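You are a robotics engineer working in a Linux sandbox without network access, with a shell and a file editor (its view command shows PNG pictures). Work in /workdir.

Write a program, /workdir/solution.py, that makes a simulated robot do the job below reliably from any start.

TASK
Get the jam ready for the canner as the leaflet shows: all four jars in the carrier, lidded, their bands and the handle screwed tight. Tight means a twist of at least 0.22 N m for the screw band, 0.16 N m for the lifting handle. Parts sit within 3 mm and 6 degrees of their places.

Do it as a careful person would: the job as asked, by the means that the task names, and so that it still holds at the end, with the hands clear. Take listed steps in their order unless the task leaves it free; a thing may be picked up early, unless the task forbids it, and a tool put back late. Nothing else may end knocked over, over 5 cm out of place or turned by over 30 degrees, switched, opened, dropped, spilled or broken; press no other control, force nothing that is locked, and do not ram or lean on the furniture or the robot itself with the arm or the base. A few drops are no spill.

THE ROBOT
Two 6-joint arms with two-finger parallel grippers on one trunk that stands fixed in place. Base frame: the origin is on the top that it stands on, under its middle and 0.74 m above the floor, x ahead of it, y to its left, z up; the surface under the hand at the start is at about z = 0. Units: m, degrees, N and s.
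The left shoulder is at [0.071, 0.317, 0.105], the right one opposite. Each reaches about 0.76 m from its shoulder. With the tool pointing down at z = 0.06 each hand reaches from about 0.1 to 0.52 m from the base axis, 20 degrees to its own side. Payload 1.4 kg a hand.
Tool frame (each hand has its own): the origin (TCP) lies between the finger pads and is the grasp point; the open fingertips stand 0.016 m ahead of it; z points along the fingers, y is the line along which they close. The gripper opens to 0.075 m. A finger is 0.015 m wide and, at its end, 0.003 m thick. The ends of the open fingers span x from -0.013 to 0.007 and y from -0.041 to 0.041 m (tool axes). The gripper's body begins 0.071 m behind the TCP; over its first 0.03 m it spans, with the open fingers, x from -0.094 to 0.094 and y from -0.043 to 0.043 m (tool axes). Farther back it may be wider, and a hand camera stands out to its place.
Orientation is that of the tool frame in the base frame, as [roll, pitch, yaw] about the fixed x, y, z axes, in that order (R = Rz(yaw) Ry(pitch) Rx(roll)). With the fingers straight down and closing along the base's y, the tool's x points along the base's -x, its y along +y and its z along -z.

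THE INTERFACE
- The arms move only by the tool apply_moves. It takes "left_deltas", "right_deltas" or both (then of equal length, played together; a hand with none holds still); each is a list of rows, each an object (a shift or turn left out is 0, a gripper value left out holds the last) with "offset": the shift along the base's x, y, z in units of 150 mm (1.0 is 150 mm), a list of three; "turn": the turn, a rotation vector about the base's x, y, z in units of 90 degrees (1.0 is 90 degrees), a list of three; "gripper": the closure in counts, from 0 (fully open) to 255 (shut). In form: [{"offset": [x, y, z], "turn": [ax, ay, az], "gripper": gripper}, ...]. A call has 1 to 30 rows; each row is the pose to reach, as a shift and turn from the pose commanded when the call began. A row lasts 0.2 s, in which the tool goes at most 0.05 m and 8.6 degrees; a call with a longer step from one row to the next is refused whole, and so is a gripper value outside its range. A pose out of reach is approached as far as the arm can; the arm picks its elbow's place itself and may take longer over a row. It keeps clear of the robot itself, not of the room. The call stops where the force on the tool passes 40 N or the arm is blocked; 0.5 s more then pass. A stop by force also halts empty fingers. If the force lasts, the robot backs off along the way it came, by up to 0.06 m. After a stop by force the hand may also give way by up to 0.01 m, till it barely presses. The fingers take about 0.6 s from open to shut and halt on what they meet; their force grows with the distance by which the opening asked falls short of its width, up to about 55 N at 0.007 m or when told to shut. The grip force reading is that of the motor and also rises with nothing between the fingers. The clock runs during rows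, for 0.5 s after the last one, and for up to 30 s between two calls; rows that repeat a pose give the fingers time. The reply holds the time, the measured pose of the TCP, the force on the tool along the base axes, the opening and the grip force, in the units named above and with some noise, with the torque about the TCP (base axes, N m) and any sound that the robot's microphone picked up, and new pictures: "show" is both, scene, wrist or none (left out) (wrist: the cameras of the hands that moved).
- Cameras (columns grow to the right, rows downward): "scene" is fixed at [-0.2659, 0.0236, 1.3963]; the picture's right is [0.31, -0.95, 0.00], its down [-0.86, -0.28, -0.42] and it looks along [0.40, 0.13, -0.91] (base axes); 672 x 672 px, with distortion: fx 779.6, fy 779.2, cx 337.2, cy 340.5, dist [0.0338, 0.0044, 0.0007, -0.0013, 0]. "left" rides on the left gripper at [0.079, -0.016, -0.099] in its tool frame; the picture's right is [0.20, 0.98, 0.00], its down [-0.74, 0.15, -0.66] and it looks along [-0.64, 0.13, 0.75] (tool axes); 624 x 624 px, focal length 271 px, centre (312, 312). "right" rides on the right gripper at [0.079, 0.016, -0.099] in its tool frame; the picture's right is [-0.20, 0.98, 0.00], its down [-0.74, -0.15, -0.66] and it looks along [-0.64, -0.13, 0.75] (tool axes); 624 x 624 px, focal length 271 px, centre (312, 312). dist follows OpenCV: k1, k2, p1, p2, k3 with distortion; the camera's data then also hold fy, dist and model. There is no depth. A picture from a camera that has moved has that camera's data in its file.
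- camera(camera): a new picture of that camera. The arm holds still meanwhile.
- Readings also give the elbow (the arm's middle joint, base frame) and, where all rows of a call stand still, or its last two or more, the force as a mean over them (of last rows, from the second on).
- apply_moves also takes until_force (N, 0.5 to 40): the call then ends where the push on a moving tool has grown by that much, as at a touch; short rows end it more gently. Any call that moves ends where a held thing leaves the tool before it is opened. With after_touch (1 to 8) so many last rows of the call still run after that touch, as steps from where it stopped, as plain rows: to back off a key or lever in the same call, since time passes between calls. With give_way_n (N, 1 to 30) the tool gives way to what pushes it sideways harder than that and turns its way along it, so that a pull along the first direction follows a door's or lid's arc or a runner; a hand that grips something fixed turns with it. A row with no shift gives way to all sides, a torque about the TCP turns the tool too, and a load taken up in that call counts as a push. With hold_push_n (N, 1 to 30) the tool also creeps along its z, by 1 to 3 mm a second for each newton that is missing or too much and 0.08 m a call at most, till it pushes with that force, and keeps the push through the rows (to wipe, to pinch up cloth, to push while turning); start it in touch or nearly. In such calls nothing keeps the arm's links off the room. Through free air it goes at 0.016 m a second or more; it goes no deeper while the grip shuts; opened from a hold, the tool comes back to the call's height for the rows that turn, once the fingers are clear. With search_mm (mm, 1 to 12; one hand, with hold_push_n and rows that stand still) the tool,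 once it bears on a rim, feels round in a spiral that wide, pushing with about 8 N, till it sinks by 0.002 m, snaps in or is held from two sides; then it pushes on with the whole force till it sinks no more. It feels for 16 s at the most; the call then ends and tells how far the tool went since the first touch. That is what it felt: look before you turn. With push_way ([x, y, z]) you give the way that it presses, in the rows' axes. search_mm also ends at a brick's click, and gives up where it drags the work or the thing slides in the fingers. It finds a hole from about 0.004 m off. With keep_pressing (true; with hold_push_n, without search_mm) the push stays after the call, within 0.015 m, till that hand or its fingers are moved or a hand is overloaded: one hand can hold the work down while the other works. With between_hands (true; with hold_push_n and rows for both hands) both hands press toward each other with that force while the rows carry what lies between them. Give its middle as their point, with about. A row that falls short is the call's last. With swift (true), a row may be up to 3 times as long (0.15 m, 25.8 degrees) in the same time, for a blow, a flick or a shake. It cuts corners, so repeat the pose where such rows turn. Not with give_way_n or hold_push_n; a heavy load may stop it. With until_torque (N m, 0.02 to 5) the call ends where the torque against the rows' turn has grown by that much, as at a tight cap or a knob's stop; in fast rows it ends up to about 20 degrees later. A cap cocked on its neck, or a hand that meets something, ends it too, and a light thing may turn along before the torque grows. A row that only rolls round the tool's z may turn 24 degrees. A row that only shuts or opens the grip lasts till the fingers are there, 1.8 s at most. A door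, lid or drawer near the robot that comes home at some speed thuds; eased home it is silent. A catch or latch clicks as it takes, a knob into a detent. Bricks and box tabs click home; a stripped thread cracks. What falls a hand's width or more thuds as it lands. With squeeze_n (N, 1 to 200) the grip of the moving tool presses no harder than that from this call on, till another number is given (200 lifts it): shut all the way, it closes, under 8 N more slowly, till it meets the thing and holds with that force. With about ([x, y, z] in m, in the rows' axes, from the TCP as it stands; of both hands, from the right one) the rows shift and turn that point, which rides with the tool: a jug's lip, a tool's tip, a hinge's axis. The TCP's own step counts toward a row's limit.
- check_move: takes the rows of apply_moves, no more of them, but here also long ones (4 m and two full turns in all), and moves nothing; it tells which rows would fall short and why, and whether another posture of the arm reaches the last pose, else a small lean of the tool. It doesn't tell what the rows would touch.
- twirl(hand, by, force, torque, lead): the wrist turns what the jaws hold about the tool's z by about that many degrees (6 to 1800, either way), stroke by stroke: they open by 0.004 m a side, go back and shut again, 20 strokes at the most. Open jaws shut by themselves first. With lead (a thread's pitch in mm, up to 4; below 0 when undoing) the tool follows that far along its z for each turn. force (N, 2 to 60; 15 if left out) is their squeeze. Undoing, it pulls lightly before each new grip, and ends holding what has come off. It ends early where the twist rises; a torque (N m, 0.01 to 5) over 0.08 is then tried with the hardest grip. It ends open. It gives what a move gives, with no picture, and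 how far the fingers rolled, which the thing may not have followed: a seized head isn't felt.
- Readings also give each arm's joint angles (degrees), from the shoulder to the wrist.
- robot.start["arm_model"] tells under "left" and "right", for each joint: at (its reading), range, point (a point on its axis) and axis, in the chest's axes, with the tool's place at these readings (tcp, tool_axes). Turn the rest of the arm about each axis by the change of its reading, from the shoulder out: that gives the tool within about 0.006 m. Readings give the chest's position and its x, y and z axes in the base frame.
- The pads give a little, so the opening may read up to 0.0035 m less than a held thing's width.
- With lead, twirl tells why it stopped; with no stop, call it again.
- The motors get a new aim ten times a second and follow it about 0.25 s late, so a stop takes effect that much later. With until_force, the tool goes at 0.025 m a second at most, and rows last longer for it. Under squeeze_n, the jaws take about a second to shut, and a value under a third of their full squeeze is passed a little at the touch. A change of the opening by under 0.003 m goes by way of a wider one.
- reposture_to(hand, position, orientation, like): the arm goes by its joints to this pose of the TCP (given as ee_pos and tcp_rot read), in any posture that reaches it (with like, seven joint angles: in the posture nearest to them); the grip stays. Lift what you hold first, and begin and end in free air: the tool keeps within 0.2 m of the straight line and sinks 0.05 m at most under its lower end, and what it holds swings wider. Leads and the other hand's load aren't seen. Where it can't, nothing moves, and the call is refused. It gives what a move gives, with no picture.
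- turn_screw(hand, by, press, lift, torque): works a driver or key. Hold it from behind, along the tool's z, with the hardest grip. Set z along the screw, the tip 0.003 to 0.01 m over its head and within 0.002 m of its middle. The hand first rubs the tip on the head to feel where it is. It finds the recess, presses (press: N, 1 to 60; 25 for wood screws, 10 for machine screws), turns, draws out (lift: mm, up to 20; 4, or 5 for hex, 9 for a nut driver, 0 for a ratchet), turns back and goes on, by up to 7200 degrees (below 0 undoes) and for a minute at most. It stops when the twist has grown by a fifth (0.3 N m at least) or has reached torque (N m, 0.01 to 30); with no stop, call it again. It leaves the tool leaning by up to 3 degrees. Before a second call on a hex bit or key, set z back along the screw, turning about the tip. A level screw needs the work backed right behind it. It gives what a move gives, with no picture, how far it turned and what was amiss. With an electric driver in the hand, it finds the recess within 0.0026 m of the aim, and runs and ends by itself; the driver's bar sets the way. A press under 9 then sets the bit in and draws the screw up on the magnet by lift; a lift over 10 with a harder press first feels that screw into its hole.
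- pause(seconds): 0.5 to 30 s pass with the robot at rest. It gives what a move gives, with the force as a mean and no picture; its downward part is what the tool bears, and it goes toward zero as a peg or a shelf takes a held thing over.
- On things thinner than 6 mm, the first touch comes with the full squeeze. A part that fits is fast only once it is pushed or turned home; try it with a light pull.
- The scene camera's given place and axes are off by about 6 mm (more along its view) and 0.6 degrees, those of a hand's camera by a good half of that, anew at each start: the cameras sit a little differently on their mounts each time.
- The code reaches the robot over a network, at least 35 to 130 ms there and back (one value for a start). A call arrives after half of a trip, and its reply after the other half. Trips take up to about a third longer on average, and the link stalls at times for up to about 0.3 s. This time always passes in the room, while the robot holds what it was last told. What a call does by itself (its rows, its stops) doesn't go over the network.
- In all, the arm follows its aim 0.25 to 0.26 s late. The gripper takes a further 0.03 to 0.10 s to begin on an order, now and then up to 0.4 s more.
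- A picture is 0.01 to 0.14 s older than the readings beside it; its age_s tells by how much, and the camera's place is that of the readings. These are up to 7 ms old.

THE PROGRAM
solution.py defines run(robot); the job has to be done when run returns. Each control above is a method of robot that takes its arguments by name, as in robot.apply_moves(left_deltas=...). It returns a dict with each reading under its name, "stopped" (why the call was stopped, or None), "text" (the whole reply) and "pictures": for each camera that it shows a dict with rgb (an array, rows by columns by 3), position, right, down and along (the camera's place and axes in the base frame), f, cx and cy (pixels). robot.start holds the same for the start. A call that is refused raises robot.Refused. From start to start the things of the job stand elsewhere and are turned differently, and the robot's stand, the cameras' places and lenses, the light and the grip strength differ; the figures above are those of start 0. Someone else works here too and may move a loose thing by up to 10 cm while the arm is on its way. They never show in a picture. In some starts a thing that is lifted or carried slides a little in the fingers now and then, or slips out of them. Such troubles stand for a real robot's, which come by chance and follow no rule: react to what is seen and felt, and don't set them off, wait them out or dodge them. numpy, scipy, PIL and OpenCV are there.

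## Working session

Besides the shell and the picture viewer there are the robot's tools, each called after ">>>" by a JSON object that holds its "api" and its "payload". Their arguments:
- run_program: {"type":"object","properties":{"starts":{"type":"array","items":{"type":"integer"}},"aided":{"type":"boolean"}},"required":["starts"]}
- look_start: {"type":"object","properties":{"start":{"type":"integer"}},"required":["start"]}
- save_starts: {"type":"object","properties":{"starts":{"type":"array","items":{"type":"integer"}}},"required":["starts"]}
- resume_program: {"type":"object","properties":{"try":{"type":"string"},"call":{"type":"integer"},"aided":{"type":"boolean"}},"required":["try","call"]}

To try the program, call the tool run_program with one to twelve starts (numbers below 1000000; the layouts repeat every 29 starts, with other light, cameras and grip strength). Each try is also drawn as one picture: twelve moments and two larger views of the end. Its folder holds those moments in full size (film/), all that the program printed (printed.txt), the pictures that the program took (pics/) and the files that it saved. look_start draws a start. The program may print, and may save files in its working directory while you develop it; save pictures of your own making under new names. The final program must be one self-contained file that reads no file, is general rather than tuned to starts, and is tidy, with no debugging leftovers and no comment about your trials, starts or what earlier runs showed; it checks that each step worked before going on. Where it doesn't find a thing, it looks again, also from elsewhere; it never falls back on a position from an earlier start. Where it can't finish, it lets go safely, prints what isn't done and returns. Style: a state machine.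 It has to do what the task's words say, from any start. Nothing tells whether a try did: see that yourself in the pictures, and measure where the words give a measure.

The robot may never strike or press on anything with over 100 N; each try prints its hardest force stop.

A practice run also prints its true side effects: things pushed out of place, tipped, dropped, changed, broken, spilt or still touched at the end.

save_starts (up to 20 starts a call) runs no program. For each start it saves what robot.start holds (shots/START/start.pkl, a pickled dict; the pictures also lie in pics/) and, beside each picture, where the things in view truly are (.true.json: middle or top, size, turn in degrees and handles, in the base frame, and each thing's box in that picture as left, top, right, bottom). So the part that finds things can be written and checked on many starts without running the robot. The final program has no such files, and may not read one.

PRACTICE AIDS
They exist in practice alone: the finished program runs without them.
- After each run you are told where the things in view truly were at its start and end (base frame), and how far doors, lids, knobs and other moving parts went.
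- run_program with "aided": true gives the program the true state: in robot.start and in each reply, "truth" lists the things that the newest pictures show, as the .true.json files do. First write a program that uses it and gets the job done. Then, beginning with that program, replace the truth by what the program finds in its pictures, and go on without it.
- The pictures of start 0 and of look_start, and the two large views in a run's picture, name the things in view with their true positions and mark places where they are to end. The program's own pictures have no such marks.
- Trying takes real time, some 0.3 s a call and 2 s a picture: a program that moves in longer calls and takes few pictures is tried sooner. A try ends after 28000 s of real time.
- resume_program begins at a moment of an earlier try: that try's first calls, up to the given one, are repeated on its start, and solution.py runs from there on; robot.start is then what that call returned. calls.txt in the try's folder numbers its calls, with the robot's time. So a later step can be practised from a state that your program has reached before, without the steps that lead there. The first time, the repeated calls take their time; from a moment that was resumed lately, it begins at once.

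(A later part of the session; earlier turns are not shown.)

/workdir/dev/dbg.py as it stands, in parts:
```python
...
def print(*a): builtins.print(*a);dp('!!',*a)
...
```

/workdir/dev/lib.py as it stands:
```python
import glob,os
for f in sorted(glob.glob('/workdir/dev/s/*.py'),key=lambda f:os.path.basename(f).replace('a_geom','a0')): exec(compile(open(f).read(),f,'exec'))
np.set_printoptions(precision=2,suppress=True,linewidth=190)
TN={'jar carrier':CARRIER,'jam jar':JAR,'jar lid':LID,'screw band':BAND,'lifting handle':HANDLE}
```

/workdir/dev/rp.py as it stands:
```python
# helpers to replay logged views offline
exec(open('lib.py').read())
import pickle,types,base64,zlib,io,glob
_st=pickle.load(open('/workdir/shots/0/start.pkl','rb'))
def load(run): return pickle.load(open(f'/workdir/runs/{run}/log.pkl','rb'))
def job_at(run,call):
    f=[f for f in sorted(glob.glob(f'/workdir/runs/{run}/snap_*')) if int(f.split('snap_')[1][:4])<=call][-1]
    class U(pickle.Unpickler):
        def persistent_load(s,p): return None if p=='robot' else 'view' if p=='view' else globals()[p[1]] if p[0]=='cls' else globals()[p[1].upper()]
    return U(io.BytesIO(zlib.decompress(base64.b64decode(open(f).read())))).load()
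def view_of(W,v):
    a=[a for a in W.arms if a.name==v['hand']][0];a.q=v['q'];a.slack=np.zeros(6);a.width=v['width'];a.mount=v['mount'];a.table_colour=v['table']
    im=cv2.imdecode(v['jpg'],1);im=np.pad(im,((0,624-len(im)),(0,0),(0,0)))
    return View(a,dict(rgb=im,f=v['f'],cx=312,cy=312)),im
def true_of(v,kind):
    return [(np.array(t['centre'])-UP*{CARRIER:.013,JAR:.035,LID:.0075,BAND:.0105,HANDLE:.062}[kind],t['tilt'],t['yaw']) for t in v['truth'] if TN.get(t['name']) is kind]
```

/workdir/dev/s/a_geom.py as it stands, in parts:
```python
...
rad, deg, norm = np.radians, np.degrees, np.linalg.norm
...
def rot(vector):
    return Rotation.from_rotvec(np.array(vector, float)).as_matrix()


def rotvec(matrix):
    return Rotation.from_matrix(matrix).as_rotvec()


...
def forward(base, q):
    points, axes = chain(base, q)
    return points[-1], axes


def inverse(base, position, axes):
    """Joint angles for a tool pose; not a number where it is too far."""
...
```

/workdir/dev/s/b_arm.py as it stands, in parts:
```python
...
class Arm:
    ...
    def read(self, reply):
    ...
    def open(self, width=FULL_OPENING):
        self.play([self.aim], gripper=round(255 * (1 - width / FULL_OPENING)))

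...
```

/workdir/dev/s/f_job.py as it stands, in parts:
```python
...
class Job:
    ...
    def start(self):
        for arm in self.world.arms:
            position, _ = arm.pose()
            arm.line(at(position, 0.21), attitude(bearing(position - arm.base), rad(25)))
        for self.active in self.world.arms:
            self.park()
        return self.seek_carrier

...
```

>>> {"api": "run_program", "payload": {"starts": [0,1,2,3,4,5,6,7,8,9,10,11], "aided": true}}

```text
start 0: the program ran to its end; ended at 1436 s after 597 calls; force stops 0; side effects: none; picture: runs/024_start0/film.png
truly, at the start (base frame, m): jar carrier middle [0.398, 0.18, 0.013], turned 118.0 degrees; jam jar middle [0.167, 0.367, 0.035], turned -18.0 degrees; jar lid middle [0.543, -0.195, 0.008], turned 119.0 degrees; jam jar middle [0.156, 0.493, 0.035], turned -76.0 degrees; jar lid middle [0.178, -0.282, 0.008], turned -1.0 degrees; jam jar middle [0.329, 0.447, 0.035], turned -39.0 degrees; jar lid middle [0.155, 0.22, 0.008], turned 96.0 degrees; jam jar middle [0.451, 0.488, 0.035], turned 93.0 degrees; jar lid middle [0.194, 0.146, 0.008], turned -97.0 degrees; screw band middle [0.527, -0.013, 0.011], turned -105.0 degrees; screw band middle [0.239, -0.125, 0.011], turned 137.0 degrees; screw band middle [0.175, -0.025, 0.011], turned 152.0 degrees; screw band middle [0.307, -0.286, 0.011], turned 69.0 degrees; lifting handle middle [0.244, 0.437, 0.062], turned 107.0 degrees; handle holder middle [0.323, 0.59, 0.014], turned -90.0 degrees
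truly, at the end (base frame, m): jar carrier middle [0.398, 0.18, 0.013], turned 118.0 degrees; jam jar middle [0.334, 0.2, 0.04], turned 136.0 degrees; jar lid middle [0.377, 0.117, 0.077], turned 118.0 degrees; jam jar middle [0.417, 0.243, 0.04], turned -21.0 degrees; jar lid middle [0.46, 0.16, 0.077], turned -140.0 degrees; jam jar middle [0.377, 0.117, 0.04], turned -140.0 degrees; jar lid middle [0.416, 0.243, 0.077], turned -85.0 degrees; jam jar middle [0.46, 0.16, 0.04], turned 112.0 degrees; jar lid middle [0.334, 0.2, 0.077], turned 38.0 degrees; screw band middle [0.417, 0.243, 0.075], turned -90.0 degrees; screw band middle [0.377, 0.117, 0.075], turned 56.0 degrees; screw band middle [0.334, 0.2, 0.075], turned -149.0 degrees; screw band middle [0.46, 0.16, 0.075], turned 98.0 degrees; lifting handle middle [0.398, 0.18, 0.08], turned -28.0 degrees; handle holder middle [0.323, 0.59, 0.014], turned -90.0 degrees
place: the jar doesn't go in
tighten: the left arm was stopped: stopped in row 1 (left hand): the arm was blocked; the commanded pose is now the measured one
tighten: the left arm was stopped: stopped in row 1 (left hand): the arm was blocked; the commanded pose is now the measured one
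tighten: the left arm was stopped: stopped in row 1 (left hand): the arm was blocked; the commanded pose is now the measured one
The jam is ready for the canner.

start 1: the program ran to its end; ended at 1306 s after 553 calls; force stops 0; side effects: none; picture: runs/024_start1/film.png
truly, at the start (base frame, m): jar carrier middle [0.199, 0.081, 0.013], turned 94.0 degrees; jam jar middle [0.175, 0.416, 0.035], turned -60.0 degrees; jar lid middle [0.263, -0.276, 0.008], turned 14.0 degrees; jam jar middle [0.293, 0.392, 0.035], turned -15.0 degrees; jar lid middle [0.27, -0.147, 0.008], turned 163.0 degrees; jam jar middle [0.415, 0.145, 0.035], turned 8.0 degrees; jar lid middle [0.48, -0.1, 0.008], turned 115.0 degrees; jam jar middle [0.422, 0.274, 0.035], turned -135.0 degrees; jar lid middle [0.266, -0.396, 0.008], turned 154.0 degrees; screw band middle [0.391, -0.122, 0.011], turned 80.0 degrees; screw band middle [0.453, -0.392, 0.011], turned -47.0 degrees; screw band middle [0.36, -0.2, 0.011], turned 87.0 degrees; screw band middle [0.193, -0.181, 0.011], turned -101.0 degrees; lifting handle middle [0.189, 0.324, 0.062], turned 79.0 degrees; handle holder middle [0.323, 0.49, 0.014], turned -90.0 degrees; leaflet middle [0.661, 0.024, 0.133], turned -93.0 degrees
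truly, at the end (base frame, m): jar carrier middle [0.2, 0.08, 0.013], turned 91.0 degrees; jam jar middle [0.151, 0.126, 0.04], turned -73.0 degrees; jar lid middle [0.154, 0.031, 0.077], turned 155.0 degrees; jam jar middle [0.245, 0.128, 0.04], turned 6.0 degrees; jar lid middle [0.247, 0.034, 0.077], turned 165.0 degrees; jam jar middle [0.247, 0.034, 0.04], turned -48.0 degrees; jar lid middle [0.245, 0.129, 0.077], turned -142.0 degrees; jam jar middle [0.154, 0.031, 0.04], turned -138.0 degrees; jar lid middle [0.151, 0.126, 0.077], turned -37.0 degrees; screw band middle [0.247, 0.034, 0.075], turned -9.0 degrees; screw band middle [0.151, 0.126, 0.075], turned -50.0 degrees; screw band middle [0.154, 0.031, 0.075], turned 110.0 degrees; screw band middle [0.245, 0.128, 0.075], turned -101.0 degrees; lifting handle middle [0.2, 0.08, 0.08], turned 65.0 degrees; handle holder middle [0.323, 0.49, 0.014], turned -90.0 degrees
The band sits crooked on its seat.
The jam is ready for the canner.

start 2: the program ran to its end; ended at 1552 s after 585 calls; force stops 0; side effects: none; picture: runs/024_start2/film.png
truly, at the start (base frame, m): jar carrier middle [0.387, 0.202, 0.013], turned -93.0 degrees; jam jar middle [0.171, 0.24, 0.035], turned -83.0 degrees; jar lid middle [0.24, -0.074, 0.008], turned 85.0 degrees; jam jar middle [0.205, 0.419, 0.035], turned 110.0 degrees; jar lid middle [0.228, -0.307, 0.008], turned -157.0 degrees; jam jar middle [0.31, 0.426, 0.035], turned -21.0 degrees; jar lid middle [0.453, -0.074, 0.008], turned 14.0 degrees; jam jar middle [0.22, 0.592, 0.035], turned 156.0 degrees; jar lid middle [0.458, 0.004, 0.008], turned 11.0 degrees; screw band middle [0.334, -0.124, 0.011], turned 158.0 degrees; screw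 band middle [0.299, -0.253, 0.011], turned -90.0 degrees; screw band middle [0.243, 0.008, 0.011], turned -69.0 degrees; screw band middle [0.379, -0.288, 0.011], turned 154.0 degrees; lifting handle middle [0.569, 0.393, 0.062], turned 81.0 degrees; handle holder middle [0.323, 0.59, 0.014], turned -90.0 degrees; leaflet middle [0.694, 0.129, 0.133], turned -95.0 degrees
truly, at the end (base frame, m): jar carrier middle [0.386, 0.202, 0.013], turned -94.0 degrees; jam jar middle [0.343, 0.252, 0.04], turned -16.0 degrees; jar lid middle [0.343, 0.251, 0.077], turned -154.0 degrees; jam jar middle [0.337, 0.159, 0.04], turned 55.0 degrees; jar lid middle [0.435, 0.245, 0.077], turned 26.0 degrees; jam jar middle [0.43, 0.152, 0.04], turned -19.0 degrees; jar lid middle [0.337, 0.159, 0.077], turned 88.0 degrees; jam jar middle [0.435, 0.245, 0.04], turned 154.0 degrees; jar lid middle [0.43, 0.152, 0.077], turned 75.0 degrees; screw band middle [0.43, 0.152, 0.075], turned 147.0 degrees; screw band middle [0.343, 0.252, 0.075], turned -21.0 degrees; screw band middle [0.337, 0.159, 0.075], turned -79.0 degrees; screw band middle [0.435, 0.245, 0.075], turned -147.0 degrees; lifting handle middle [0.143, 0.069, 0.012], turned 69.0 degrees; handle holder middle [0.323, 0.59, 0.014], turned -90.0 degrees
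place: the handle doesn't go in
place: the handle doesn't go in
place: the handle doesn't go in
place: the handle doesn't go in
approach: the handle isn't where it was
approach: the handle isn't where it was
No handle is in sight and within reach.
Not in place: 1 handle(s)

start 3: the program ran to its end; ended at 1313 s after 538 calls; force stops 0; side effects: none; picture: runs/024_start3/film.png
truly, at the start (base frame, m): jar carrier middle [0.343, 0.228, 0.013], turned -124.0 degrees; jam jar middle [0.423, 0.47, 0.035], turned 161.0 degrees; jar lid middle [0.12, -0.125, 0.008], turned 52.0 degrees; jam jar middle [0.226, 0.584, 0.035], turned 34.0 degrees; jar lid middle [0.113, 0.076, 0.008], turned -53.0 degrees; jam jar middle [0.268, 0.422, 0.035], turned 94.0 degrees; jar lid middle [0.361, 0.042, 0.008], turned -176.0 degrees; jam jar middle [0.322, 0.503, 0.035], turned 112.0 degrees; jar lid middle [0.236, -0.052, 0.008], turned 55.0 degrees; screw band middle [0.294, -0.177, 0.011], turned -55.0 degrees; screw band middle [0.473, -0.165, 0.011], turned -180.0 degrees; screw band middle [0.439, -0.043, 0.011], turned -92.0 degrees; screw band middle [0.19, -0.343, 0.011], turned -152.0 degrees; lifting handle middle [0.119, 0.4, 0.062], turned -31.0 degrees; handle holder middle [0.323, 0.59, 0.014], turned -90.0 degrees; leaflet middle [0.683, 0.121, 0.133], turned -93.0 degrees
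truly, at the end (base frame, m): jar carrier middle [0.342, 0.228, 0.013], turned -124.0 degrees; jam jar middle [0.406, 0.241, 0.04], turned 172.0 degrees; jar lid middle [0.406, 0.241, 0.077], turned -145.0 degrees; jam jar middle [0.329, 0.294, 0.04], turned 38.0 degrees; jar lid middle [0.329, 0.294, 0.077], turned 80.0 degrees; jam jar middle [0.354, 0.164, 0.04], turned 96.0 degrees; jar lid middle [0.354, 0.165, 0.077], turned -101.0 degrees; jam jar middle [0.277, 0.216, 0.04], turned 110.0 degrees; jar lid middle [0.276, 0.217, 0.077], turned 156.0 degrees; screw band middle [0.277, 0.216, 0.075], turned -51.0 degrees; screw band middle [0.406, 0.241, 0.075], turned -120.0 degrees; screw band middle [0.354, 0.164, 0.075], turned -114.0 degrees; screw band middle [0.329, 0.294, 0.075], turned -8.0 degrees; lifting handle middle [0.342, 0.228, 0.08], turned -45.0 degrees; handle holder middle [0.323, 0.59, 0.014], turned -90.0 degrees
The jam is ready for the canner.

start 4: the program ran to its end; ended at 531 s after 191 calls; force stops 0; side effects: jam lid0 is still touched; picture: runs/024_start4/film.png
truly, at the start (base frame, m): jar carrier middle [0.267, 0.173, 0.013], turned -56.0 degrees; jam jar middle [0.271, 0.372, 0.035], turned -65.0 degrees; jar lid middle [0.385, -0.209, 0.008], turned 162.0 degrees; jam jar middle [0.177, 0.437, 0.035], turned 17.0 degrees; jar lid middle [0.436, -0.027, 0.008], turned -175.0 degrees; jam jar middle [0.106, 0.558, 0.035], turned -65.0 degrees; jar lid middle [0.261, -0.171, 0.008], turned 151.0 degrees; jam jar middle [0.39, 0.371, 0.035], turned 170.0 degrees; jar lid middle [0.058, 0.096, 0.008], turned -15.0 degrees; screw band middle [0.353, -0.081, 0.011], turned -72.0 degrees; screw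 band middle [0.021, -0.152, 0.011], turned -96.0 degrees; screw band middle [0.164, -0.315, 0.011], turned -117.0 degrees; screw band middle [0.221, -0.032, 0.011], turned 126.0 degrees; lifting handle middle [0.401, 0.584, 0.062], turned -158.0 degrees; leaflet middle [0.584, 0.252, 0.133], turned -84.0 degrees; handle holder middle [0.223, 0.59, 0.014], turned -90.0 degrees
truly, at the end (base frame, m): jar carrier middle [0.267, 0.173, 0.013], turned -56.0 degrees; jam jar middle [0.255, 0.108, 0.04], turned -127.0 degrees; jar lid middle [0.206, 0.191, 0.104], turned -105.0 degrees; jam jar middle [0.28, 0.238, 0.04], turned -47.0 degrees; jar lid middle [0.255, 0.109, 0.077], turned 127.0 degrees; jam jar middle [0.203, 0.187, 0.04], turned 178.0 degrees; jar lid middle [0.331, 0.16, 0.077], turned -168.0 degrees; jam jar middle [0.332, 0.16, 0.04], turned 130.0 degrees; jar lid middle [0.058, 0.096, 0.008], turned -15.0 degrees; screw band middle [0.353, -0.081, 0.011], turned -72.0 degrees; screw band middle [0.021, -0.152, 0.011], turned -96.0 degrees; screw band middle [0.164, -0.315, 0.011], turned -117.0 degrees; screw band middle [0.221, -0.032, 0.011], turned 126.0 degrees; lifting handle middle [0.401, 0.584, 0.062], turned -158.0 degrees; handle holder middle [0.223, 0.59, 0.014], turned -90.0 degrees; leaflet middle [0.584, 0.252, 0.133], turned -84.0 degrees
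carry: the left arm was stopped: stopped in row 8 (left hand): the held thing left the tool; the commanded pose is now the measured one
place: the lid doesn't go in
place: the lid doesn't go in
carry: no clear route for the right arm
carry: no clear route for the right arm
recover: out of the right arm's reach
recover: out of the right arm's reach
recover: out of the right arm's reach
recover: out of the right arm's reach
recover: out of the right arm's reach
recover: out of the right arm's reach
recover: out of the right arm's reach
recover: out of the right arm's reach
recover: out of the right arm's reach
recover: out of the right arm's reach
recover: out of the right arm's reach
recover: out of the right arm's reach
recover: out of the right arm's reach
recover: out of the right arm's reach
recover: out of the right arm's reach
recover: out of the right arm's reach
recover: out of the right arm's reach
recover: out of the right arm's reach
recover: out of the right arm's reach
recover: out of the right arm's reach
recover: out of the right arm's reach
recover: out of the right arm's reach
recover: out of the right arm's reach
recover: out of the right arm's reach
recover: out of the right arm's reach
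recover: out of the right arm's reach
recover: out of the right arm's reach
recover: out of the right arm's reach
recover: out of the right arm's reach
recover: out of the right arm's reach
recover: out of the right arm's reach
recover: out of the right arm's reach
recover: out of the right arm's reach
Not in place: 2 lid(s), 4 band(s), 1 handle(s)

start 5: the program ran to its end; ended at 775 s after 316 calls; force stops 0; side effects: none; picture: runs/024_start5/film.png
truly, at the start (base frame, m): jar carrier middle [0.413, 0.028, 0.013], turned -88.0 degrees; jam jar middle [0.215, 0.252, 0.035], turned -144.0 degrees; jar lid middle [0.223, 0.021, 0.008], turned -25.0 degrees; jam jar middle [0.197, 0.117, 0.035], turned -80.0 degrees; jar lid middle [0.152, -0.058, 0.008], turned -103.0 degrees; jam jar middle [0.37, 0.275, 0.035], turned 144.0 degrees; jar lid middle [0.562, -0.314, 0.008], turned -141.0 degrees; jam jar middle [0.466, 0.27, 0.035], turned -135.0 degrees; jar lid middle [0.269, -0.119, 0.008], turned 89.0 degrees; screw band middle [0.201, -0.461, 0.011], turned -147.0 degrees; screw band middle [0.245, -0.197, 0.011], turned -35.0 degrees; screw band middle [0.395, -0.29, 0.011], turned -61.0 degrees; screw band middle [0.388, -0.463, 0.011], turned 88.0 degrees; lifting handle middle [0.26, 0.375, 0.062], turned -93.0 degrees; handle holder middle [0.323, 0.44, 0.014], turned -90.0 degrees; leaflet middle [0.68, 0.146, 0.133], turned -87.0 degrees
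truly, at the end (base frame, m): jar carrier middle [0.413, 0.029, 0.013], turned -88.0 degrees; jam jar middle [0.368, -0.02, 0.04], turned 169.0 degrees; jar lid middle [0.364, 0.074, 0.077], turned -2.0 degrees; jam jar middle [0.457, 0.077, 0.04], turned -45.0 degrees; jar lid middle [0.457, 0.076, 0.077], turned -56.0 degrees; jam jar middle [0.364, 0.074, 0.04], turned 131.0 degrees; jar lid middle [0.461, -0.016, 0.077], turned -150.0 degrees; jam jar middle [0.461, -0.016, 0.04], turned 146.0 degrees; jar lid middle [0.367, -0.021, 0.077], turned 102.0 degrees; screw band middle [0.201, -0.461, 0.011], turned -147.0 degrees; screw band middle [0.368, -0.02, 0.075], turned -139.0 degrees; screw band middle [0.461, -0.016, 0.075], turned 179.0 degrees; screw band middle [0.388, -0.463, 0.011], turned 88.0 degrees; lifting handle middle [0.26, 0.375, 0.062], turned -93.0 degrees; handle holder middle [0.323, 0.44, 0.014], turned -90.0 degrees
tighten: the right arm was stopped: stopped in row 3 (right hand): the arm was blocked; the commanded pose is now the measured one
tighten: the right arm was stopped: stopped in row 5 (right hand): the arm was blocked; the commanded pose is now the measured one
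tighten: the right arm was stopped: stopped in row 1 (right hand): the arm was blocked; the commanded pose is now the measured one
tighten: the right arm was stopped: stopped in row 3 (right hand): the arm was blocked; the commanded pose is now the measured one
tighten: the right arm was stopped: stopped in row 3 (right hand): the arm was blocked; the commanded pose is now the measured one
Not in place: 3 band(s), 1 handle(s)

start 6: the program ran to its end; ended at 1244 s after 477 calls; force stops 0; side effects: none; picture: runs/024_start6/film.png
truly, at the start (base frame, m): jar carrier middle [0.331, 0.244, 0.013], turned 95.0 degrees; jam jar middle [0.138, 0.406, 0.035], turned 163.0 degrees; jar lid middle [0.191, -0.232, 0.008], turned -37.0 degrees; jam jar middle [0.487, 0.432, 0.035], turned -85.0 degrees; jar lid middle [0.169, 0.081, 0.008], turned -9.0 degrees; jam jar middle [0.457, 0.571, 0.035], turned -51.0 degrees; jar lid middle [0.405, -0.111, 0.008], turned -139.0 degrees; jam jar middle [0.284, 0.424, 0.035], turned -96.0 degrees; jar lid middle [0.255, -0.152, 0.008], turned -130.0 degrees; screw band middle [0.454, -0.209, 0.011], turned -60.0 degrees; screw band middle [0.246, -0.003, 0.011], turned 39.0 degrees; screw band middle [0.394, 0.055, 0.011], turned 125.0 degrees; screw band middle [0.16, -0.124, 0.011], turned 121.0 degrees; lifting handle middle [0.119, 0.496, 0.062], turned 105.0 degrees; handle holder middle [0.323, 0.59, 0.014], turned -90.0 degrees
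truly, at the end (base frame, m): jar carrier middle [0.331, 0.244, 0.013], turned 95.0 degrees; jam jar middle [0.28, 0.285, 0.04], turned -136.0 degrees; jar lid middle [0.373, 0.294, 0.077], turned 57.0 degrees; jam jar middle [0.372, 0.294, 0.04], turned -89.0 degrees; jar lid middle [0.28, 0.285, 0.077], turned 99.0 degrees; jam jar middle [0.287, 0.193, 0.04], turned -49.0 degrees; jar lid middle [0.38, 0.201, 0.077], turned -45.0 degrees; jam jar middle [0.381, 0.201, 0.04], turned -83.0 degrees; jar lid middle [0.287, 0.193, 0.077], turned -26.0 degrees; screw band middle [0.372, 0.294, 0.075], turned -5.0 degrees; screw band middle [0.287, 0.193, 0.075], turned 36.0 degrees; screw band middle [0.381, 0.201, 0.075], turned 107.0 degrees; screw band middle [0.28, 0.285, 0.075], turned 156.0 degrees; lifting handle middle [0.119, 0.496, 0.062], turned 105.0 degrees; handle holder middle [0.323, 0.59, 0.014], turned -90.0 degrees
The band is not on its seat.
place: the band doesn't go in
No band is in sight and within reach.
Not in place: 1 band(s), 1 handle(s)

start 7: the program ran to its end; ended at 1295 s after 496 calls; force stops 0; side effects: none; picture: runs/024_start7/film.png
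truly, at the start (base frame, m): jar carrier middle [0.409, 0.103, 0.013], turned -82.0 degrees; jam jar middle [0.434, 0.41, 0.035], turned 97.0 degrees; jar lid middle [0.231, -0.268, 0.008], turned 132.0 degrees; jam jar middle [0.415, 0.534, 0.035], turned 36.0 degrees; jar lid middle [0.385, -0.071, 0.008], turned 154.0 degrees; jam jar middle [0.33, 0.322, 0.035], turned 174.0 degrees; jar lid middle [0.21, 0.023, 0.008], turned -10.0 degrees; jam jar middle [0.221, 0.377, 0.035], turned -87.0 degrees; jar lid middle [0.428, -0.163, 0.008], turned 67.0 degrees; screw band middle [0.26, -0.428, 0.011], turned -28.0 degrees; screw band middle [0.308, -0.153, 0.011], turned -48.0 degrees; screw band middle [0.492, -0.365, 0.011], turned -21.0 degrees; lifting handle middle [0.432, 0.305, 0.062], turned 147.0 degrees; handle holder middle [0.323, 0.49, 0.014], turned -90.0 degrees; leaflet middle [0.681, 0.067, 0.133], turned -84.0 degrees
truly, at the end (base frame, m): jar carrier middle [0.409, 0.103, 0.013], turned -82.0 degrees; jar lid middle [0.448, 0.155, 0.077], turned 7.0 degrees; jam jar middle [0.357, 0.143, 0.04], turned 94.0 degrees; jam jar middle [0.448, 0.155, 0.04], turned -78.0 degrees; jar lid middle [0.357, 0.143, 0.077], turned 121.0 degrees; jam jar middle [0.311, 0.05, 0.04], turned -26.0 degrees; screw band middle [0.448, 0.155, 0.075], turned 120.0 degrees; screw band middle [0.278, 0.052, 0.027], turned -97.0 degrees; screw band middle [0.357, 0.143, 0.075], turned -12.0 degrees; lifting handle middle [0.432, 0.305, 0.062], turned 147.0 degrees; handle holder middle [0.323, 0.49, 0.014], turned -90.0 degrees
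approach: the lid isn't where it was
tighten: the left arm was stopped: stopped in row 3 (left hand): the arm was blocked; the commanded pose is now the measured one
tighten: the left arm was stopped: stopped in row 3 (left hand): the arm was blocked; the commanded pose is now the measured one
engage: out of the right arm's reach
engage: out of the right arm's reach
carry: no clear route for the right arm
place: the band doesn't go in
No band is in sight and within reach.
Not in place: 1 band(s), 1 handle(s)

start 8: the program ran to its end; ended at 734 s after 268 calls; force stops 0; side effects: none; picture: runs/024_start8/film.png
truly, at the start (base frame, m): jar carrier middle [0.396, 0.284, 0.013], turned -167.0 degrees; jam jar middle [0.273, 0.508, 0.035], turned -118.0 degrees; jar lid middle [0.173, 0.145, 0.008], turned -178.0 degrees; jam jar middle [0.218, 0.723, 0.035], turned -34.0 degrees; jar lid middle [0.337, -0.223, 0.008], turned -73.0 degrees; jam jar middle [0.172, 0.509, 0.035], turned -99.0 degrees; jar lid middle [0.154, 0.009, 0.008], turned -47.0 degrees; jam jar middle [0.519, 0.62, 0.035], turned -71.0 degrees; jar lid middle [0.486, 0.094, 0.008], turned 67.0 degrees; screw band middle [0.292, -0.13, 0.011], turned -27.0 degrees; screw band middle [0.45, 0.007, 0.011], turned -116.0 degrees; screw band middle [0.365, -0.001, 0.011], turned 32.0 degrees; screw band middle [0.174, -0.085, 0.011], turned 132.0 degrees; lifting handle middle [0.396, 0.444, 0.062], turned 74.0 degrees; leaflet middle [0.678, 0.28, 0.133], turned -98.0 degrees; handle holder middle [0.323, 0.69, 0.014], turned -90.0 degrees
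truly, at the end (base frame, m): jar carrier middle [0.397, 0.284, 0.013], turned -167.0 degrees; jam jar middle [0.452, 0.25, 0.04], turned -170.0 degrees; jar lid middle [0.362, 0.228, 0.077], turned -121.0 degrees; jam jar middle [0.362, 0.228, 0.04], turned -59.0 degrees; jar lid middle [0.43, 0.34, 0.077], turned 29.0 degrees; jam jar middle [0.431, 0.34, 0.04], turned -155.0 degrees; jar lid middle [0.34, 0.318, 0.077], turned 30.0 degrees; jam jar middle [0.341, 0.318, 0.04], turned -102.0 degrees; jar lid middle [0.452, 0.249, 0.077], turned 85.0 degrees; screw band middle [0.292, -0.13, 0.011], turned -27.0 degrees; screw band middle [0.45, 0.007, 0.011], turned -116.0 degrees; screw band middle [0.362, 0.228, 0.075], turned 14.0 degrees; screw band middle [0.174, -0.085, 0.011], turned 132.0 degrees; lifting handle middle [0.396, 0.444, 0.062], turned 74.0 degrees; leaflet middle [0.678, 0.28, 0.133], turned -98.0 degrees
approach: the band isn't where it was
approach: the band isn't where it was
recover: out of the left arm's reach
recover: out of the left arm's reach
recover: out of the left arm's reach
recover: out of the left arm's reach
recover: out of the left arm's reach
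recover: out of the left arm's reach
recover: out of the left arm's reach
recover: out of the left arm's reach
recover: out of the left arm's reach
recover: out of the left arm's reach
recover: out of the left arm's reach
recover: out of the left arm's reach
recover: out of the left arm's reach
recover: out of the left arm's reach
recover: out of the left arm's reach
recover: out of the left arm's reach
recover: out of the left arm's reach
recover: out of the left arm's reach
recover: out of the left arm's reach
recover: out of the left arm's reach
recover: out of the left arm's reach
recover: out of the left arm's reach
recover: out of the left arm's reach
recover: out of the left arm's reach
recover: out of the left arm's reach
recover: out of the left arm's reach
recover: out of the left arm's reach
recover: out of the left arm's reach
recover: out of the left arm's reach
recover: out of the left arm's reach
recover: out of the left arm's reach
recover: out of the left arm's reach
recover: out of the left arm's reach
recover: out of the left arm's reach
recover: out of the left arm's reach
recover: out of the left arm's reach
Not in place: 3 band(s), 1 handle(s)

start 9: the program ran to its end; ended at 1224 s after 495 calls; force stops 0; side effects: none; picture: runs/024_start9/film.png
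truly, at the start (base frame, m): jar carrier middle [0.228, -0.172, 0.013], turned 94.0 degrees; jam jar middle [0.291, -0.009, 0.035], turned -26.0 degrees; jar lid middle [0.252, -0.414, 0.008], turned -65.0 degrees; jam jar middle [0.29, 0.086, 0.035], turned 37.0 degrees; jar lid middle [0.338, -0.469, 0.008], turned -163.0 degrees; jam jar middle [0.107, 0.117, 0.035], turned 85.0 degrees; jar lid middle [0.462, -0.309, 0.008], turned 85.0 degrees; jam jar middle [0.435, -0.016, 0.035], turned -47.0 degrees; jar lid middle [0.104, -0.423, 0.008], turned -26.0 degrees; screw band middle [0.367, -0.55, 0.011], turned -153.0 degrees; screw band middle [0.129, -0.607, 0.011], turned -30.0 degrees; screw band middle [0.506, -0.402, 0.011], turned -154.0 degrees; screw band middle [0.38, -0.707, 0.011], turned -105.0 degrees; lifting handle middle [0.199, 0.035, 0.062], turned 102.0 degrees; handle holder middle [0.323, 0.19, 0.014], turned -90.0 degrees
truly, at the end (base frame, m): jar carrier middle [0.227, -0.173, 0.013], turned 94.0 degrees; jam jar middle [0.271, -0.124, 0.04], turned -48.0 degrees; jar lid middle [0.183, -0.223, 0.077], turned -30.0 degrees; jam jar middle [0.178, -0.129, 0.04], turned -11.0 degrees; jar lid middle [0.27, -0.124, 0.077], turned -92.0 degrees; jam jar middle [0.184, -0.223, 0.04], turned 40.0 degrees; jar lid middle [0.276, -0.217, 0.077], turned 168.0 degrees; jam jar middle [0.276, -0.217, 0.04], turned -5.0 degrees; jar lid middle [0.179, -0.128, 0.077], turned 146.0 degrees; screw band middle [0.276, -0.217, 0.075], turned -130.0 degrees; screw band middle [0.129, -0.607, 0.011], turned -30.0 degrees; screw band middle [0.271, -0.124, 0.075], turned 160.0 degrees; screw band middle [0.178, -0.129, 0.075], turned -150.0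 degrees; lifting handle middle [0.199, 0.035, 0.062], turned 102.0 degrees; handle holder middle [0.323, 0.19, 0.014], turned -90.0 degrees
The band sits crooked on its seat.
approach: the band isn't where it was
approach: the band isn't where it was
The band sits crooked on its seat.
The band sits crooked on its seat.
The band sits crooked on its seat.
The band sits crooked on its seat.
The band sits crooked on its seat.
Not in place: 2 band(s), 1 handle(s)

start 10: the program ran to its end; ended at 1269 s after 540 calls; force stops 0; side effects: none; picture: runs/024_start10/film.png
truly, at the start (base frame, m): jar carrier middle [0.387, 0.204, 0.013], turned -94.0 degrees; jam jar middle [0.218, 0.233, 0.035], turned 56.0 degrees; jar lid middle [0.386, -0.086, 0.008], turned -146.0 degrees; jam jar middle [0.214, 0.438, 0.035], turned -127.0 degrees; jar lid middle [0.156, 0.096, 0.008], turned 102.0 degrees; jam jar middle [0.466, 0.523, 0.035], turned 120.0 degrees; jar lid middle [0.137, -0.143, 0.008], turned 113.0 degrees; jam jar middle [0.459, 0.414, 0.035], turned -119.0 degrees; jar lid middle [0.47, -0.018, 0.008], turned -53.0 degrees; screw band middle [0.184, 0.001, 0.011], turned 165.0 degrees; screw band middle [0.411, -0.259, 0.011], turned -67.0 degrees; screw band middle [0.298, 0.039, 0.011], turned 112.0 degrees; screw band middle [0.23, -0.119, 0.011], turned -71.0 degrees; lifting handle middle [0.298, 0.356, 0.062], turned -136.0 degrees; handle holder middle [0.323, 0.59, 0.014], turned -90.0 degrees; leaflet middle [0.674, 0.112, 0.133], turned -92.0 degrees
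truly, at the end (base frame, m): jar carrier middle [0.387, 0.204, 0.013], turned -95.0 degrees; jam jar middle [0.429, 0.154, 0.04], turned 20.0 degrees; jar lid middle [0.437, 0.246, 0.077], turned -91.0 degrees; jam jar middle [0.336, 0.161, 0.04], turned -138.0 degrees; jar lid middle [0.336, 0.161, 0.077], turned -131.0 degrees; jam jar middle [0.343, 0.254, 0.04], turned 97.0 degrees; jar lid middle [0.343, 0.254, 0.077], turned -130.0 degrees; jam jar middle [0.437, 0.246, 0.04], turned -137.0 degrees; jar lid middle [0.429, 0.154, 0.077], turned -54.0 degrees; screw band middle [0.343, 0.254, 0.075], turned 164.0 degrees; screw band middle [0.429, 0.154, 0.075], turned -110.0 degrees; screw band middle [0.336, 0.161, 0.075], turned 96.0 degrees; screw band middle [0.437, 0.246, 0.075], turned -99.0 degrees; lifting handle middle [0.387, 0.204, 0.08], turned -135.0 degrees; handle holder middle [0.323, 0.59, 0.014], turned -90.0 degrees
approach: the band isn't where it was
tighten: the left arm was stopped: stopped in row 3 (left hand): the arm was blocked; the commanded pose is now the measured one
The jam is ready for the canner.

start 11: the program ran to its end; ended at 964 s after 386 calls; force stops 0; side effects: none; picture: runs/024_start11/film.png
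truly, at the start (base frame, m): jar carrier middle [0.435, 0.027, 0.013], turned -98.0 degrees; jam jar middle [0.351, 0.227, 0.035], turned 128.0 degrees; jar lid middle [0.2, -0.146, 0.008], turned 36.0 degrees; jam jar middle [0.232, 0.082, 0.035], turned -105.0 degrees; jar lid middle [0.31, -0.162, 0.008], turned 169.0 degrees; jam jar middle [0.194, 0.221, 0.035], turned -63.0 degrees; jar lid middle [0.389, -0.147, 0.008], turned 16.0 degrees; jam jar middle [0.225, 0.332, 0.035], turned -173.0 degrees; jar lid middle [0.492, -0.15, 0.008], turned -43.0 degrees; screw band middle [0.159, -0.006, 0.011], turned 119.0 degrees; screw band middle [0.28, -0.27, 0.011], turned -59.0 degrees; screw band middle [0.465, -0.246, 0.011], turned 25.0 degrees; screw band middle [0.275, -0.37, 0.011], turned 111.0 degrees; handle holder middle [0.323, 0.49, 0.014], turned -90.0 degrees; leaflet middle [0.679, 0.065, 0.133], turned -92.0 degrees
truly, at the end (base frame, m): jar carrier middle [0.436, 0.027, 0.013], turned -98.0 degrees; jam jar middle [0.487, 0.067, 0.04], turned 114.0 degrees; jar lid middle [0.395, 0.08, 0.077], turned 77.0 degrees; jam jar middle [0.475, -0.025, 0.04], turned -28.0 degrees; jar lid middle [0.486, 0.066, 0.077], turned -157.0 degrees; jam jar middle [0.383, -0.014, 0.04], turned -67.0 degrees; jar lid middle [0.475, -0.025, 0.077], turned 85.0 degrees; jam jar middle [0.396, 0.08, 0.04], turned -161.0 degrees; jar lid middle [0.383, -0.014, 0.077], turned 28.0 degrees; screw band middle [0.396, 0.08, 0.075], turned 90.0 degrees; screw band middle [0.475, -0.025, 0.076], turned -9.0 degrees; screw band middle [0.383, -0.014, 0.075], turned 12.0 degrees; screw band middle [0.275, -0.37, 0.011], turned 111.0 degrees; lifting handle middle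 [0.205, 0.408, 0.062], turned -83.0 degrees; handle holder middle [0.323, 0.49, 0.014], turned -90.0 degrees
tighten: the right arm was stopped: stopped in row 3 (right hand): the arm was blocked; the commanded pose is now the measured one
tighten: the left arm was stopped: stopped in row 3 (left hand): the arm was blocked; the commanded pose is now the measured one
tighten: the right arm was stopped: stopped in row 5 (right hand): the arm was blocked; the commanded pose is now the measured one
tighten: the right arm was stopped: out of reach
tighten: the right arm was stopped: stopped in row 5 (right hand): the arm was blocked; the commanded pose is now the measured one
tighten: the right arm was stopped: stopped in row 5 (right hand): the arm was blocked; the commanded pose is now the measured one
Not in place: 2 band(s), 1 handle(s)
```

```bash
cd /workdir/runs; grep -v "settle" 024_start5/out.txt | awk '/=== band/{c++} c>=1' | cut -c1-420 | head -90
```

```text
[187 510s] choose === band right lean 15 from [ 242.3 -199. ] r208 roll 30 to 2 [365.7 -20.9] r414 roll 0 stroke [ 90. -90.] cost -1.5
[193 534s] approach seen-true [-1.6 -1.7 -0.5]
[196 541s] grasp 
[197 542s] lift w 0.0507 grip [-0.4  0.   7. ] tilt [ 0.1 -0.2] sd [0.7 0.2 0.9] held True abs [-2.1 -0.9  0.5] truetilt 0
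[199 548s] carry w 0.0507 grip [-0.6  0.   6.9] tilt [-0.1 -0.1] sd [0.6 0.2 0.9] held True REL [ 0.9 -0.  -0.9] dots True car True truetilt 1
[202 553s] place off [ 0.  -0.5 -1.5] F [1.9 2.4 2.7] -> engage
[204 558s] engage turned 0 w 0.0504 
[208 570s] screw turned 180 w 0.0504 [0 N20 F16/1 M-0.05 z-5.0] [180 N20 F16/0 M0.09 z-7.7]
[208 570s] tug None
[212 579s] regrip turned 180 w 0.0504 
[216 591s] screw turned 360 w 0.0502 [180 N20 F18/0 M-0.02 z-3.7] [360 N20 F19/1 M0.10 z-6.2]
[216 591s] tug None
[220 600s] regrip turned 360 w 0.0504 
[222 604s] screw turned 410 w 0.0502 [360 N20 F18/0 M-0.05 z-7.2] [410 N20 F18/3 M0.07 z-7.4]
    text 229 ['stops so far: 1', 'stopped in row 3 (right hand): the arm was blocked; the commanded pose is now the measured one']
!! tighten: the right arm was stopped: stopped in row 3 (right hand): the arm was blocked; the commanded pose is now the measured one
[230 614s] recover -> tug
[230 614s] tug None
[233 621s] regrip turned 470 w 0.0507 [410 N34 F32/12 M0.05 z-13.4] [420 N34 F29/8 M0.10 z-12.8] [430 N36 F31/8 M0.09 z-13.8] [440 N38 F33/10 M0.11 z-14.7] [450 N38 F31/12 M0.08 z-13.6] [460 N40 F33/12 M0.27 z-13.8]
    text 242 ['taken']
[243 632s] tighten turned 540 w 0.0504 [470 N33 F30/6 M-0.04 z-14.4] [480 N33 F31/5 M0.26 z-10.7] [490 N34 F31/5 M0.28 z-12.7] [500 N36 F31/5 M0.26 z-14.0] [510 N37 F32/7 M0.26 z-15.3] [520 N38 F32/7 M0.29 z-15.5] [530 N38 F33/9 M0.31 z-15.9] [540 N38 F33/10 M0.30 z-16.0] yaw -137.0 below 171.0 diff 52.0
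[245 635s] release 
[246 637s] check share 0.42 measured (array([-0.2, -1.6,  0.7]), 0.8) true (array([ 0. , -1.7, -0.5]), 0) yaw -139.0 below 169.0 diff 52.0
[246 637s] choose === band right lean 22 from [ 392.7 -292. ] r333 roll 50 to 3 [459.6 -17.1] r490 roll 40 stroke [ 60. -70.] cost -0.9
[249 649s] approach seen-true [-1.7 -2.9 -0.5]
[251 653s] grasp 
[252 655s] lift w 0.051 grip [0.3 0.  9. ] tilt [-0.1 -0. ] sd [0.6 0.2 0.9] held True abs [-2.2 -3.  -0.2] truetilt 1
[254 661s] carry w 0.051 grip [-0.2 -0.1  9.3] tilt [-0.2  0.2] sd [0.6 0.2 0.8] held True REL [0.6 0.  0.3] dots True car True truetilt 1
[257 666s] place off [-0.6  0.1 -1.6] F [3.1 3.5 4.2] -> engage
[259 668s] engage turned 0 w 0.0507 
[263 678s] screw turned 130 w 0.0507 [0 N20 F14/1 M-0.04 z-5.3] [130 N20 F17/1 M0.06 z-7.8]
[263 678s] tug None
[266 685s] regrip turned 130 w 0.0507 
[270 694s] screw turned 260 w 0.0507 [130 N20 F20/2 M0.04 z-1.9] [260 N20 F17/2 M0.06 z-3.4]
[270 694s] tug None
[273 702s] regrip turned 260 w 0.0499 
[277 712s] screw turned 390 w 0.0499 [260 N20 F23/2 M0.02 z-4.5] [390 N20 F19/2 M0.07 z-4.3]
[277 712s] tug None
[280 719s] regrip turned 390 w 0.0502 
[282 723s] screw turned 410 w 0.0502 [390 N20 F19/2 M-0.03 z-5.5] [410 N20 F18/1 M0.06 z-5.6]
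    text 283 ['stops so far: 2', 'stopped in row 5 (right hand): the arm was blocked; the commanded pose is now the measured one']
!! tighten: the right arm was stopped: stopped in row 5 (right hand): the arm was blocked; the commanded pose is now the measured one
[284 726s] recover -> tug
[284 726s] tug None
[287 730s] regrip turned 410 w 0.0504 
    text 289 ['stops so far: 3', 'stopped in row 1 (right hand): the arm was blocked; the commanded pose is now the measured one']
!! tighten: the right arm was stopped: stopped in row 1 (right hand): the arm was blocked; the commanded pose is now the measured one
[290 733s] recover -> tug
[290 733s] tug None
[293 737s] regrip turned 420 w 0.0504 [410 N33 F30/9 M-0.04 z-15.1]
    text 299 ['stops so far: 4', 'stopped in row 3 (right hand): the arm was blocked; the commanded pose is now the measured one']
!! tighten: the right arm was stopped: stopped in row 3 (right hand): the arm was blocked; the commanded pose is now the measured one
[300 746s] recover -> tug
[300 746s] tug None
[303 750s] regrip turned 470 w 0.0507 [420 N32 F31/8 M-0.04 z-15.0] [430 N32 F28/10 M0.07 z-11.9] [440 N34 F29/10 M0.04 z-15.8] [450 N36 F31/10 M0.03 z-16.6] [460 N36 F31/11 M0.00 z-17.0]
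    text 311 ['stops so far: 5', 'stopped in row 3 (right hand): the arm was blocked; the commanded pose is now the measured one']
!! tighten: the right arm was stopped: stopped in row 3 (right hand): the arm was blocked; the commanded pose is now the measured one
[314 765s] recover -> finish
[316 775s] finish 
!! Not in place: 3 band(s), 1 handle(s)
END calls 316 time 775.0 cpu 60.897045985
```

```bash
cd /workdir/dev; cat > t14.py <<'EOF'
# aim-vs-pose gaps at blocked stops
exec(open('rp.py').read())
import sys
def qof(o,h,base): return inverse(base,np.array(o[h+'_ee_pos']),Rotation.from_euler('xyz',o[h+'_tcp_rot'],degrees=True).as_matrix())
D=[]
for k in range(12):
  run=f'024_start{k}';L,V=load(run);st=pickle.load(open(f'/workdir/shots/{k}/start.pkl','rb'))
  for h,s in (('left',1),('right',-1)):
    base=np.array([.06,.3*s,0]);q=qof(st,h,base);p,R=forward(base,q)
    for i,(n,kw,o) in enumerate(L):
        if n=='reposture_to' and kw['hand']==h: q=qof(o,h,base);p,R=forward(base,q);continue
        rows=kw.get(h+'_deltas')
        if not rows: continue
        P=np.array([p+np.array(r['offset'])*.15 for r in rows]);RR=np.array([rot(np.array(r['turn'])*rad(90))@R for r in rows]);A=inverse(base,P,RR)
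        a0=inverse(base,p,R);p0,R0=p,R;p,R=P[-1],RR[-1];q1=qof(o,h,base);pm,Rm=forward(base,q1)
        if o['stopped'] and 'blocked' in o['stopped']:
            pq,Rq=forward(base,q)
            print(k,i+1,o['stopped'][:17],len(rows),'before gap',round(norm(p0-pq)*1e3),round(deg(norm(rotvec(R0@Rq.T))),1),deg(a0-q).round(1),'aim-after',round(norm(p-pm)*1e3),round(deg(norm(rotvec(R@Rm.T))),1),deg(A[-1]-q1).round(1),'moved',((pm-pq)*1e3).round(1),deg(q1-q).round(1),'F',o[h+'_ft_force'])
        elif norm(o[h+'_ft_force'])>24: D.append((norm(p-pm)*1e3,deg(norm(rotvec(R@Rm.T))),*abs(deg(A[-1]-q1))))
        q=q1
D=np.array(D);print(len(D));print(np.percentile(D,[50,90,97,100],axis=0))
EOF
python t14.py
```

```text
0 250 stopped in row 1  3 before gap 122 29.2 [ 2.6 10.   7.4  9.5 10.6 -5.9] aim-after 127 31.9 [  2.7  10.9   7.4  10.3   8.6 -14.4] moved [ 3.9 -5.1  9.7] [-0.2 -1.  -0.8 -0.3 -0.7 -0.9] F [0.4, -1.1, 5.9]
0 448 stopped in row 1  3 before gap 168 43.2 [ 0.1 10.1  7.9 25.3 -0.5 -0.9] aim-after 183 47.5 [ 0.7 11.6  8.9 27.2 -3.2 -9.8] moved [ 7.7 -2.9 12.2] [-0.  -0.6 -1.6 -0.2 -0.2 -0.6] F [1.9, -0.6, 4.8]
0 461 stopped in row 1  3 before gap 168 43.3 [ 0.3 10.2  8.  25.2 -0.8 -2.2] aim-after 183 48.0 [  0.9  11.8   8.8  27.3  -3.7 -11.2] moved [ 7.6 -2.9 11.9] [-0.1 -0.7 -1.3 -0.4 -0.1 -0.5] F [1.0, -0.3, 5.2]
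5 229 stopped in row 3  3 before gap 77 4.5 [-0.3  8.7  3.8 -9.7  0.3 -3.1] aim-after 101 6.8 [ -0.4  11.6   4.9 -11.3   0.7  -4.2] moved [-0.6 -0.6  8.6] [ 0.2 -0.4 -1.4  2.1 -2.8 -9.2] F [-0.4, 0.0, 3.8]
5 283 stopped in row 5  5 before gap 74 14.1 [ 0.3  5.2  4.1  4.2 -2.9 -1.1] aim-after 156 32.2 [ 3.7 11.6  7.8 11.1  6.4 -2.8] moved [0.1 2.  3. ] [ 0.2  0.7 -1.8  1.3 -0.2 -0.6] F [-0.7, -0.2, 1.2]
5 289 stopped in row 1  3 before gap 128 26.4 [ 2.6 10.   6.8  8.5  6.  -0.9] aim-after 137 29.6 [  3.8   6.4  13.    3.6   3.2 -13.2] moved [ 5.1 -1.8 12.7] [-0.4 -1.5  0.  -0.6 -0.4 -0. ] F [-1.7, -0.9, 1.1]
5 299 stopped in row 3  3 before gap 150 32.7 [ 3.6  9.8  7.3 13.7  6.5 -4.6] aim-after 169 36.2 [ 4.  11.2  8.2 14.6  8.1 -5.2] moved [ 5.8 -1.2 12.9] [ 0.2 -1.8  0.5 -1.8 -4.3 -9.4] F [-0.4, -1.4, 2.8]
5 311 stopped in row 3  3 before gap 151 32.4 [ 3.4  9.   8.1 13.3  7.9 -5.9] aim-after 168 35.9 [ 3.6 12.5  6.8 14.8  9.4 -5.6] moved [ 6.  -1.1 12.7] [ 0.2 -1.1 -0.8 -0.1 -4.8 -9.9] F [1.0, -0.8, 4.2]
7 241 stopped in row 3  3 before gap 109 24.1 [ 2.8  9.1  6.   6.3 10.2 -4.9] aim-after 132 28.2 [ 3.1 12.1  7.6  6.  11.  -6.3] moved [ 2.3 -4.6  9. ] [-0.1 -0.3 -1.6  1.  -2.7 -8.2] F [0.3, -0.8, 4.1]
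7 367 stopped in row 3  3 before gap 129 30.7 [-2.5  9.6  6.9 13.1 -7.6  0.5] aim-after 139 32.7 [-2.8 11.2  7.4 13.1 -7.5  0.5] moved [6.8 0.6 9.8] [  0.6   0.4  -2.8   2.9  -2.5 -10.6] F [0.7, 1.7, 5.1]
10 398 stopped in row 3  3 before gap 156 41.0 [ 1.6  9.9  8.1 22.7  4.5 -2.7] aim-after 166 43.3 [ 1.6 10.6  9.  23.5  6.  -2.7] moved [ 6.1 -4.1  7.3] [ 0.6  0.  -1.5  0.4 -4.4 -9.4] F [0.5, -0.1, 4.5]
11 292 stopped in row 3  3 before gap 75 5.4 [-0.7  8.8  3.4 -9.1 -3.8 -1.4] aim-after 99 7.9 [ -1.   11.7   4.4 -10.4  -4.1  -3.2] moved [1.6 0.9 6.6] [ 0.2 -0.2 -1.2  1.6 -2.2 -8.6] F [-0.8, 1.0, 2.2]
11 225 stopped in row 3  3 before gap 87 3.9 [ -0.1   9.7   3.7 -10.5  -1.9  -2. ] aim-after 113 6.8 [ -0.1  12.6   4.9 -12.1  -2.2  -3.9] moved [-0.4  0.   8.5] [ 0.  -0.3 -1.5  2.  -2.1 -8.4] F [-0.5, 0.0, 3.9]
11 361 stopped in row 5  5 before gap 80 15.6 [ 0.5  5.8  3.8  5.4 -1.9 -3.3] aim-after 163 31.7 [ 4.  12.9  6.4 10.5  8.6 -4.4] moved [0.3 3.3 3.3] [ 0.3  0.1 -0.8  0.2 -0.3 -1.5] F [0.4, -0.4, 5.2]
11 376 stopped in row 5  5 before gap 3 1.1 [-0.4  0.4 -0.9  0.3  0.3 -0.8] aim-after 134 25.0 [ 2.6 11.7  5.6  6.4  6.6 -0.9] moved [-1.1  1.9 -1.2] [ 0.1  1.5 -2.4  1.8  0.4  0.3] F [-0.5, -1.2, 2.4]
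11 381 stopped in row 5  5 before gap 2 0.2 [-0.2 -0.2  0.4 -0.2 -0.   0.1] aim-after 134 24.7 [ 2.6 11.8  5.7  6.3  5.7 -0.5] moved [-1.6  1.5 -1.2] [ 0.2 -0.3  0.9 -0.6  0.2  0. ] F [-0.5, -1.5, 3.4]
364
[[ 82.59  17.87   1.35   6.87   5.83   9.61   6.89   2.11]
 [139.64  35.76   2.41   9.17   8.33  18.62  10.46   5.1 ]
 [155.4   39.34   2.95   9.78   8.96  22.3   13.93   6.07]
 [168.34  43.31   3.6   10.22   9.64  25.27  15.95   6.68]]
```

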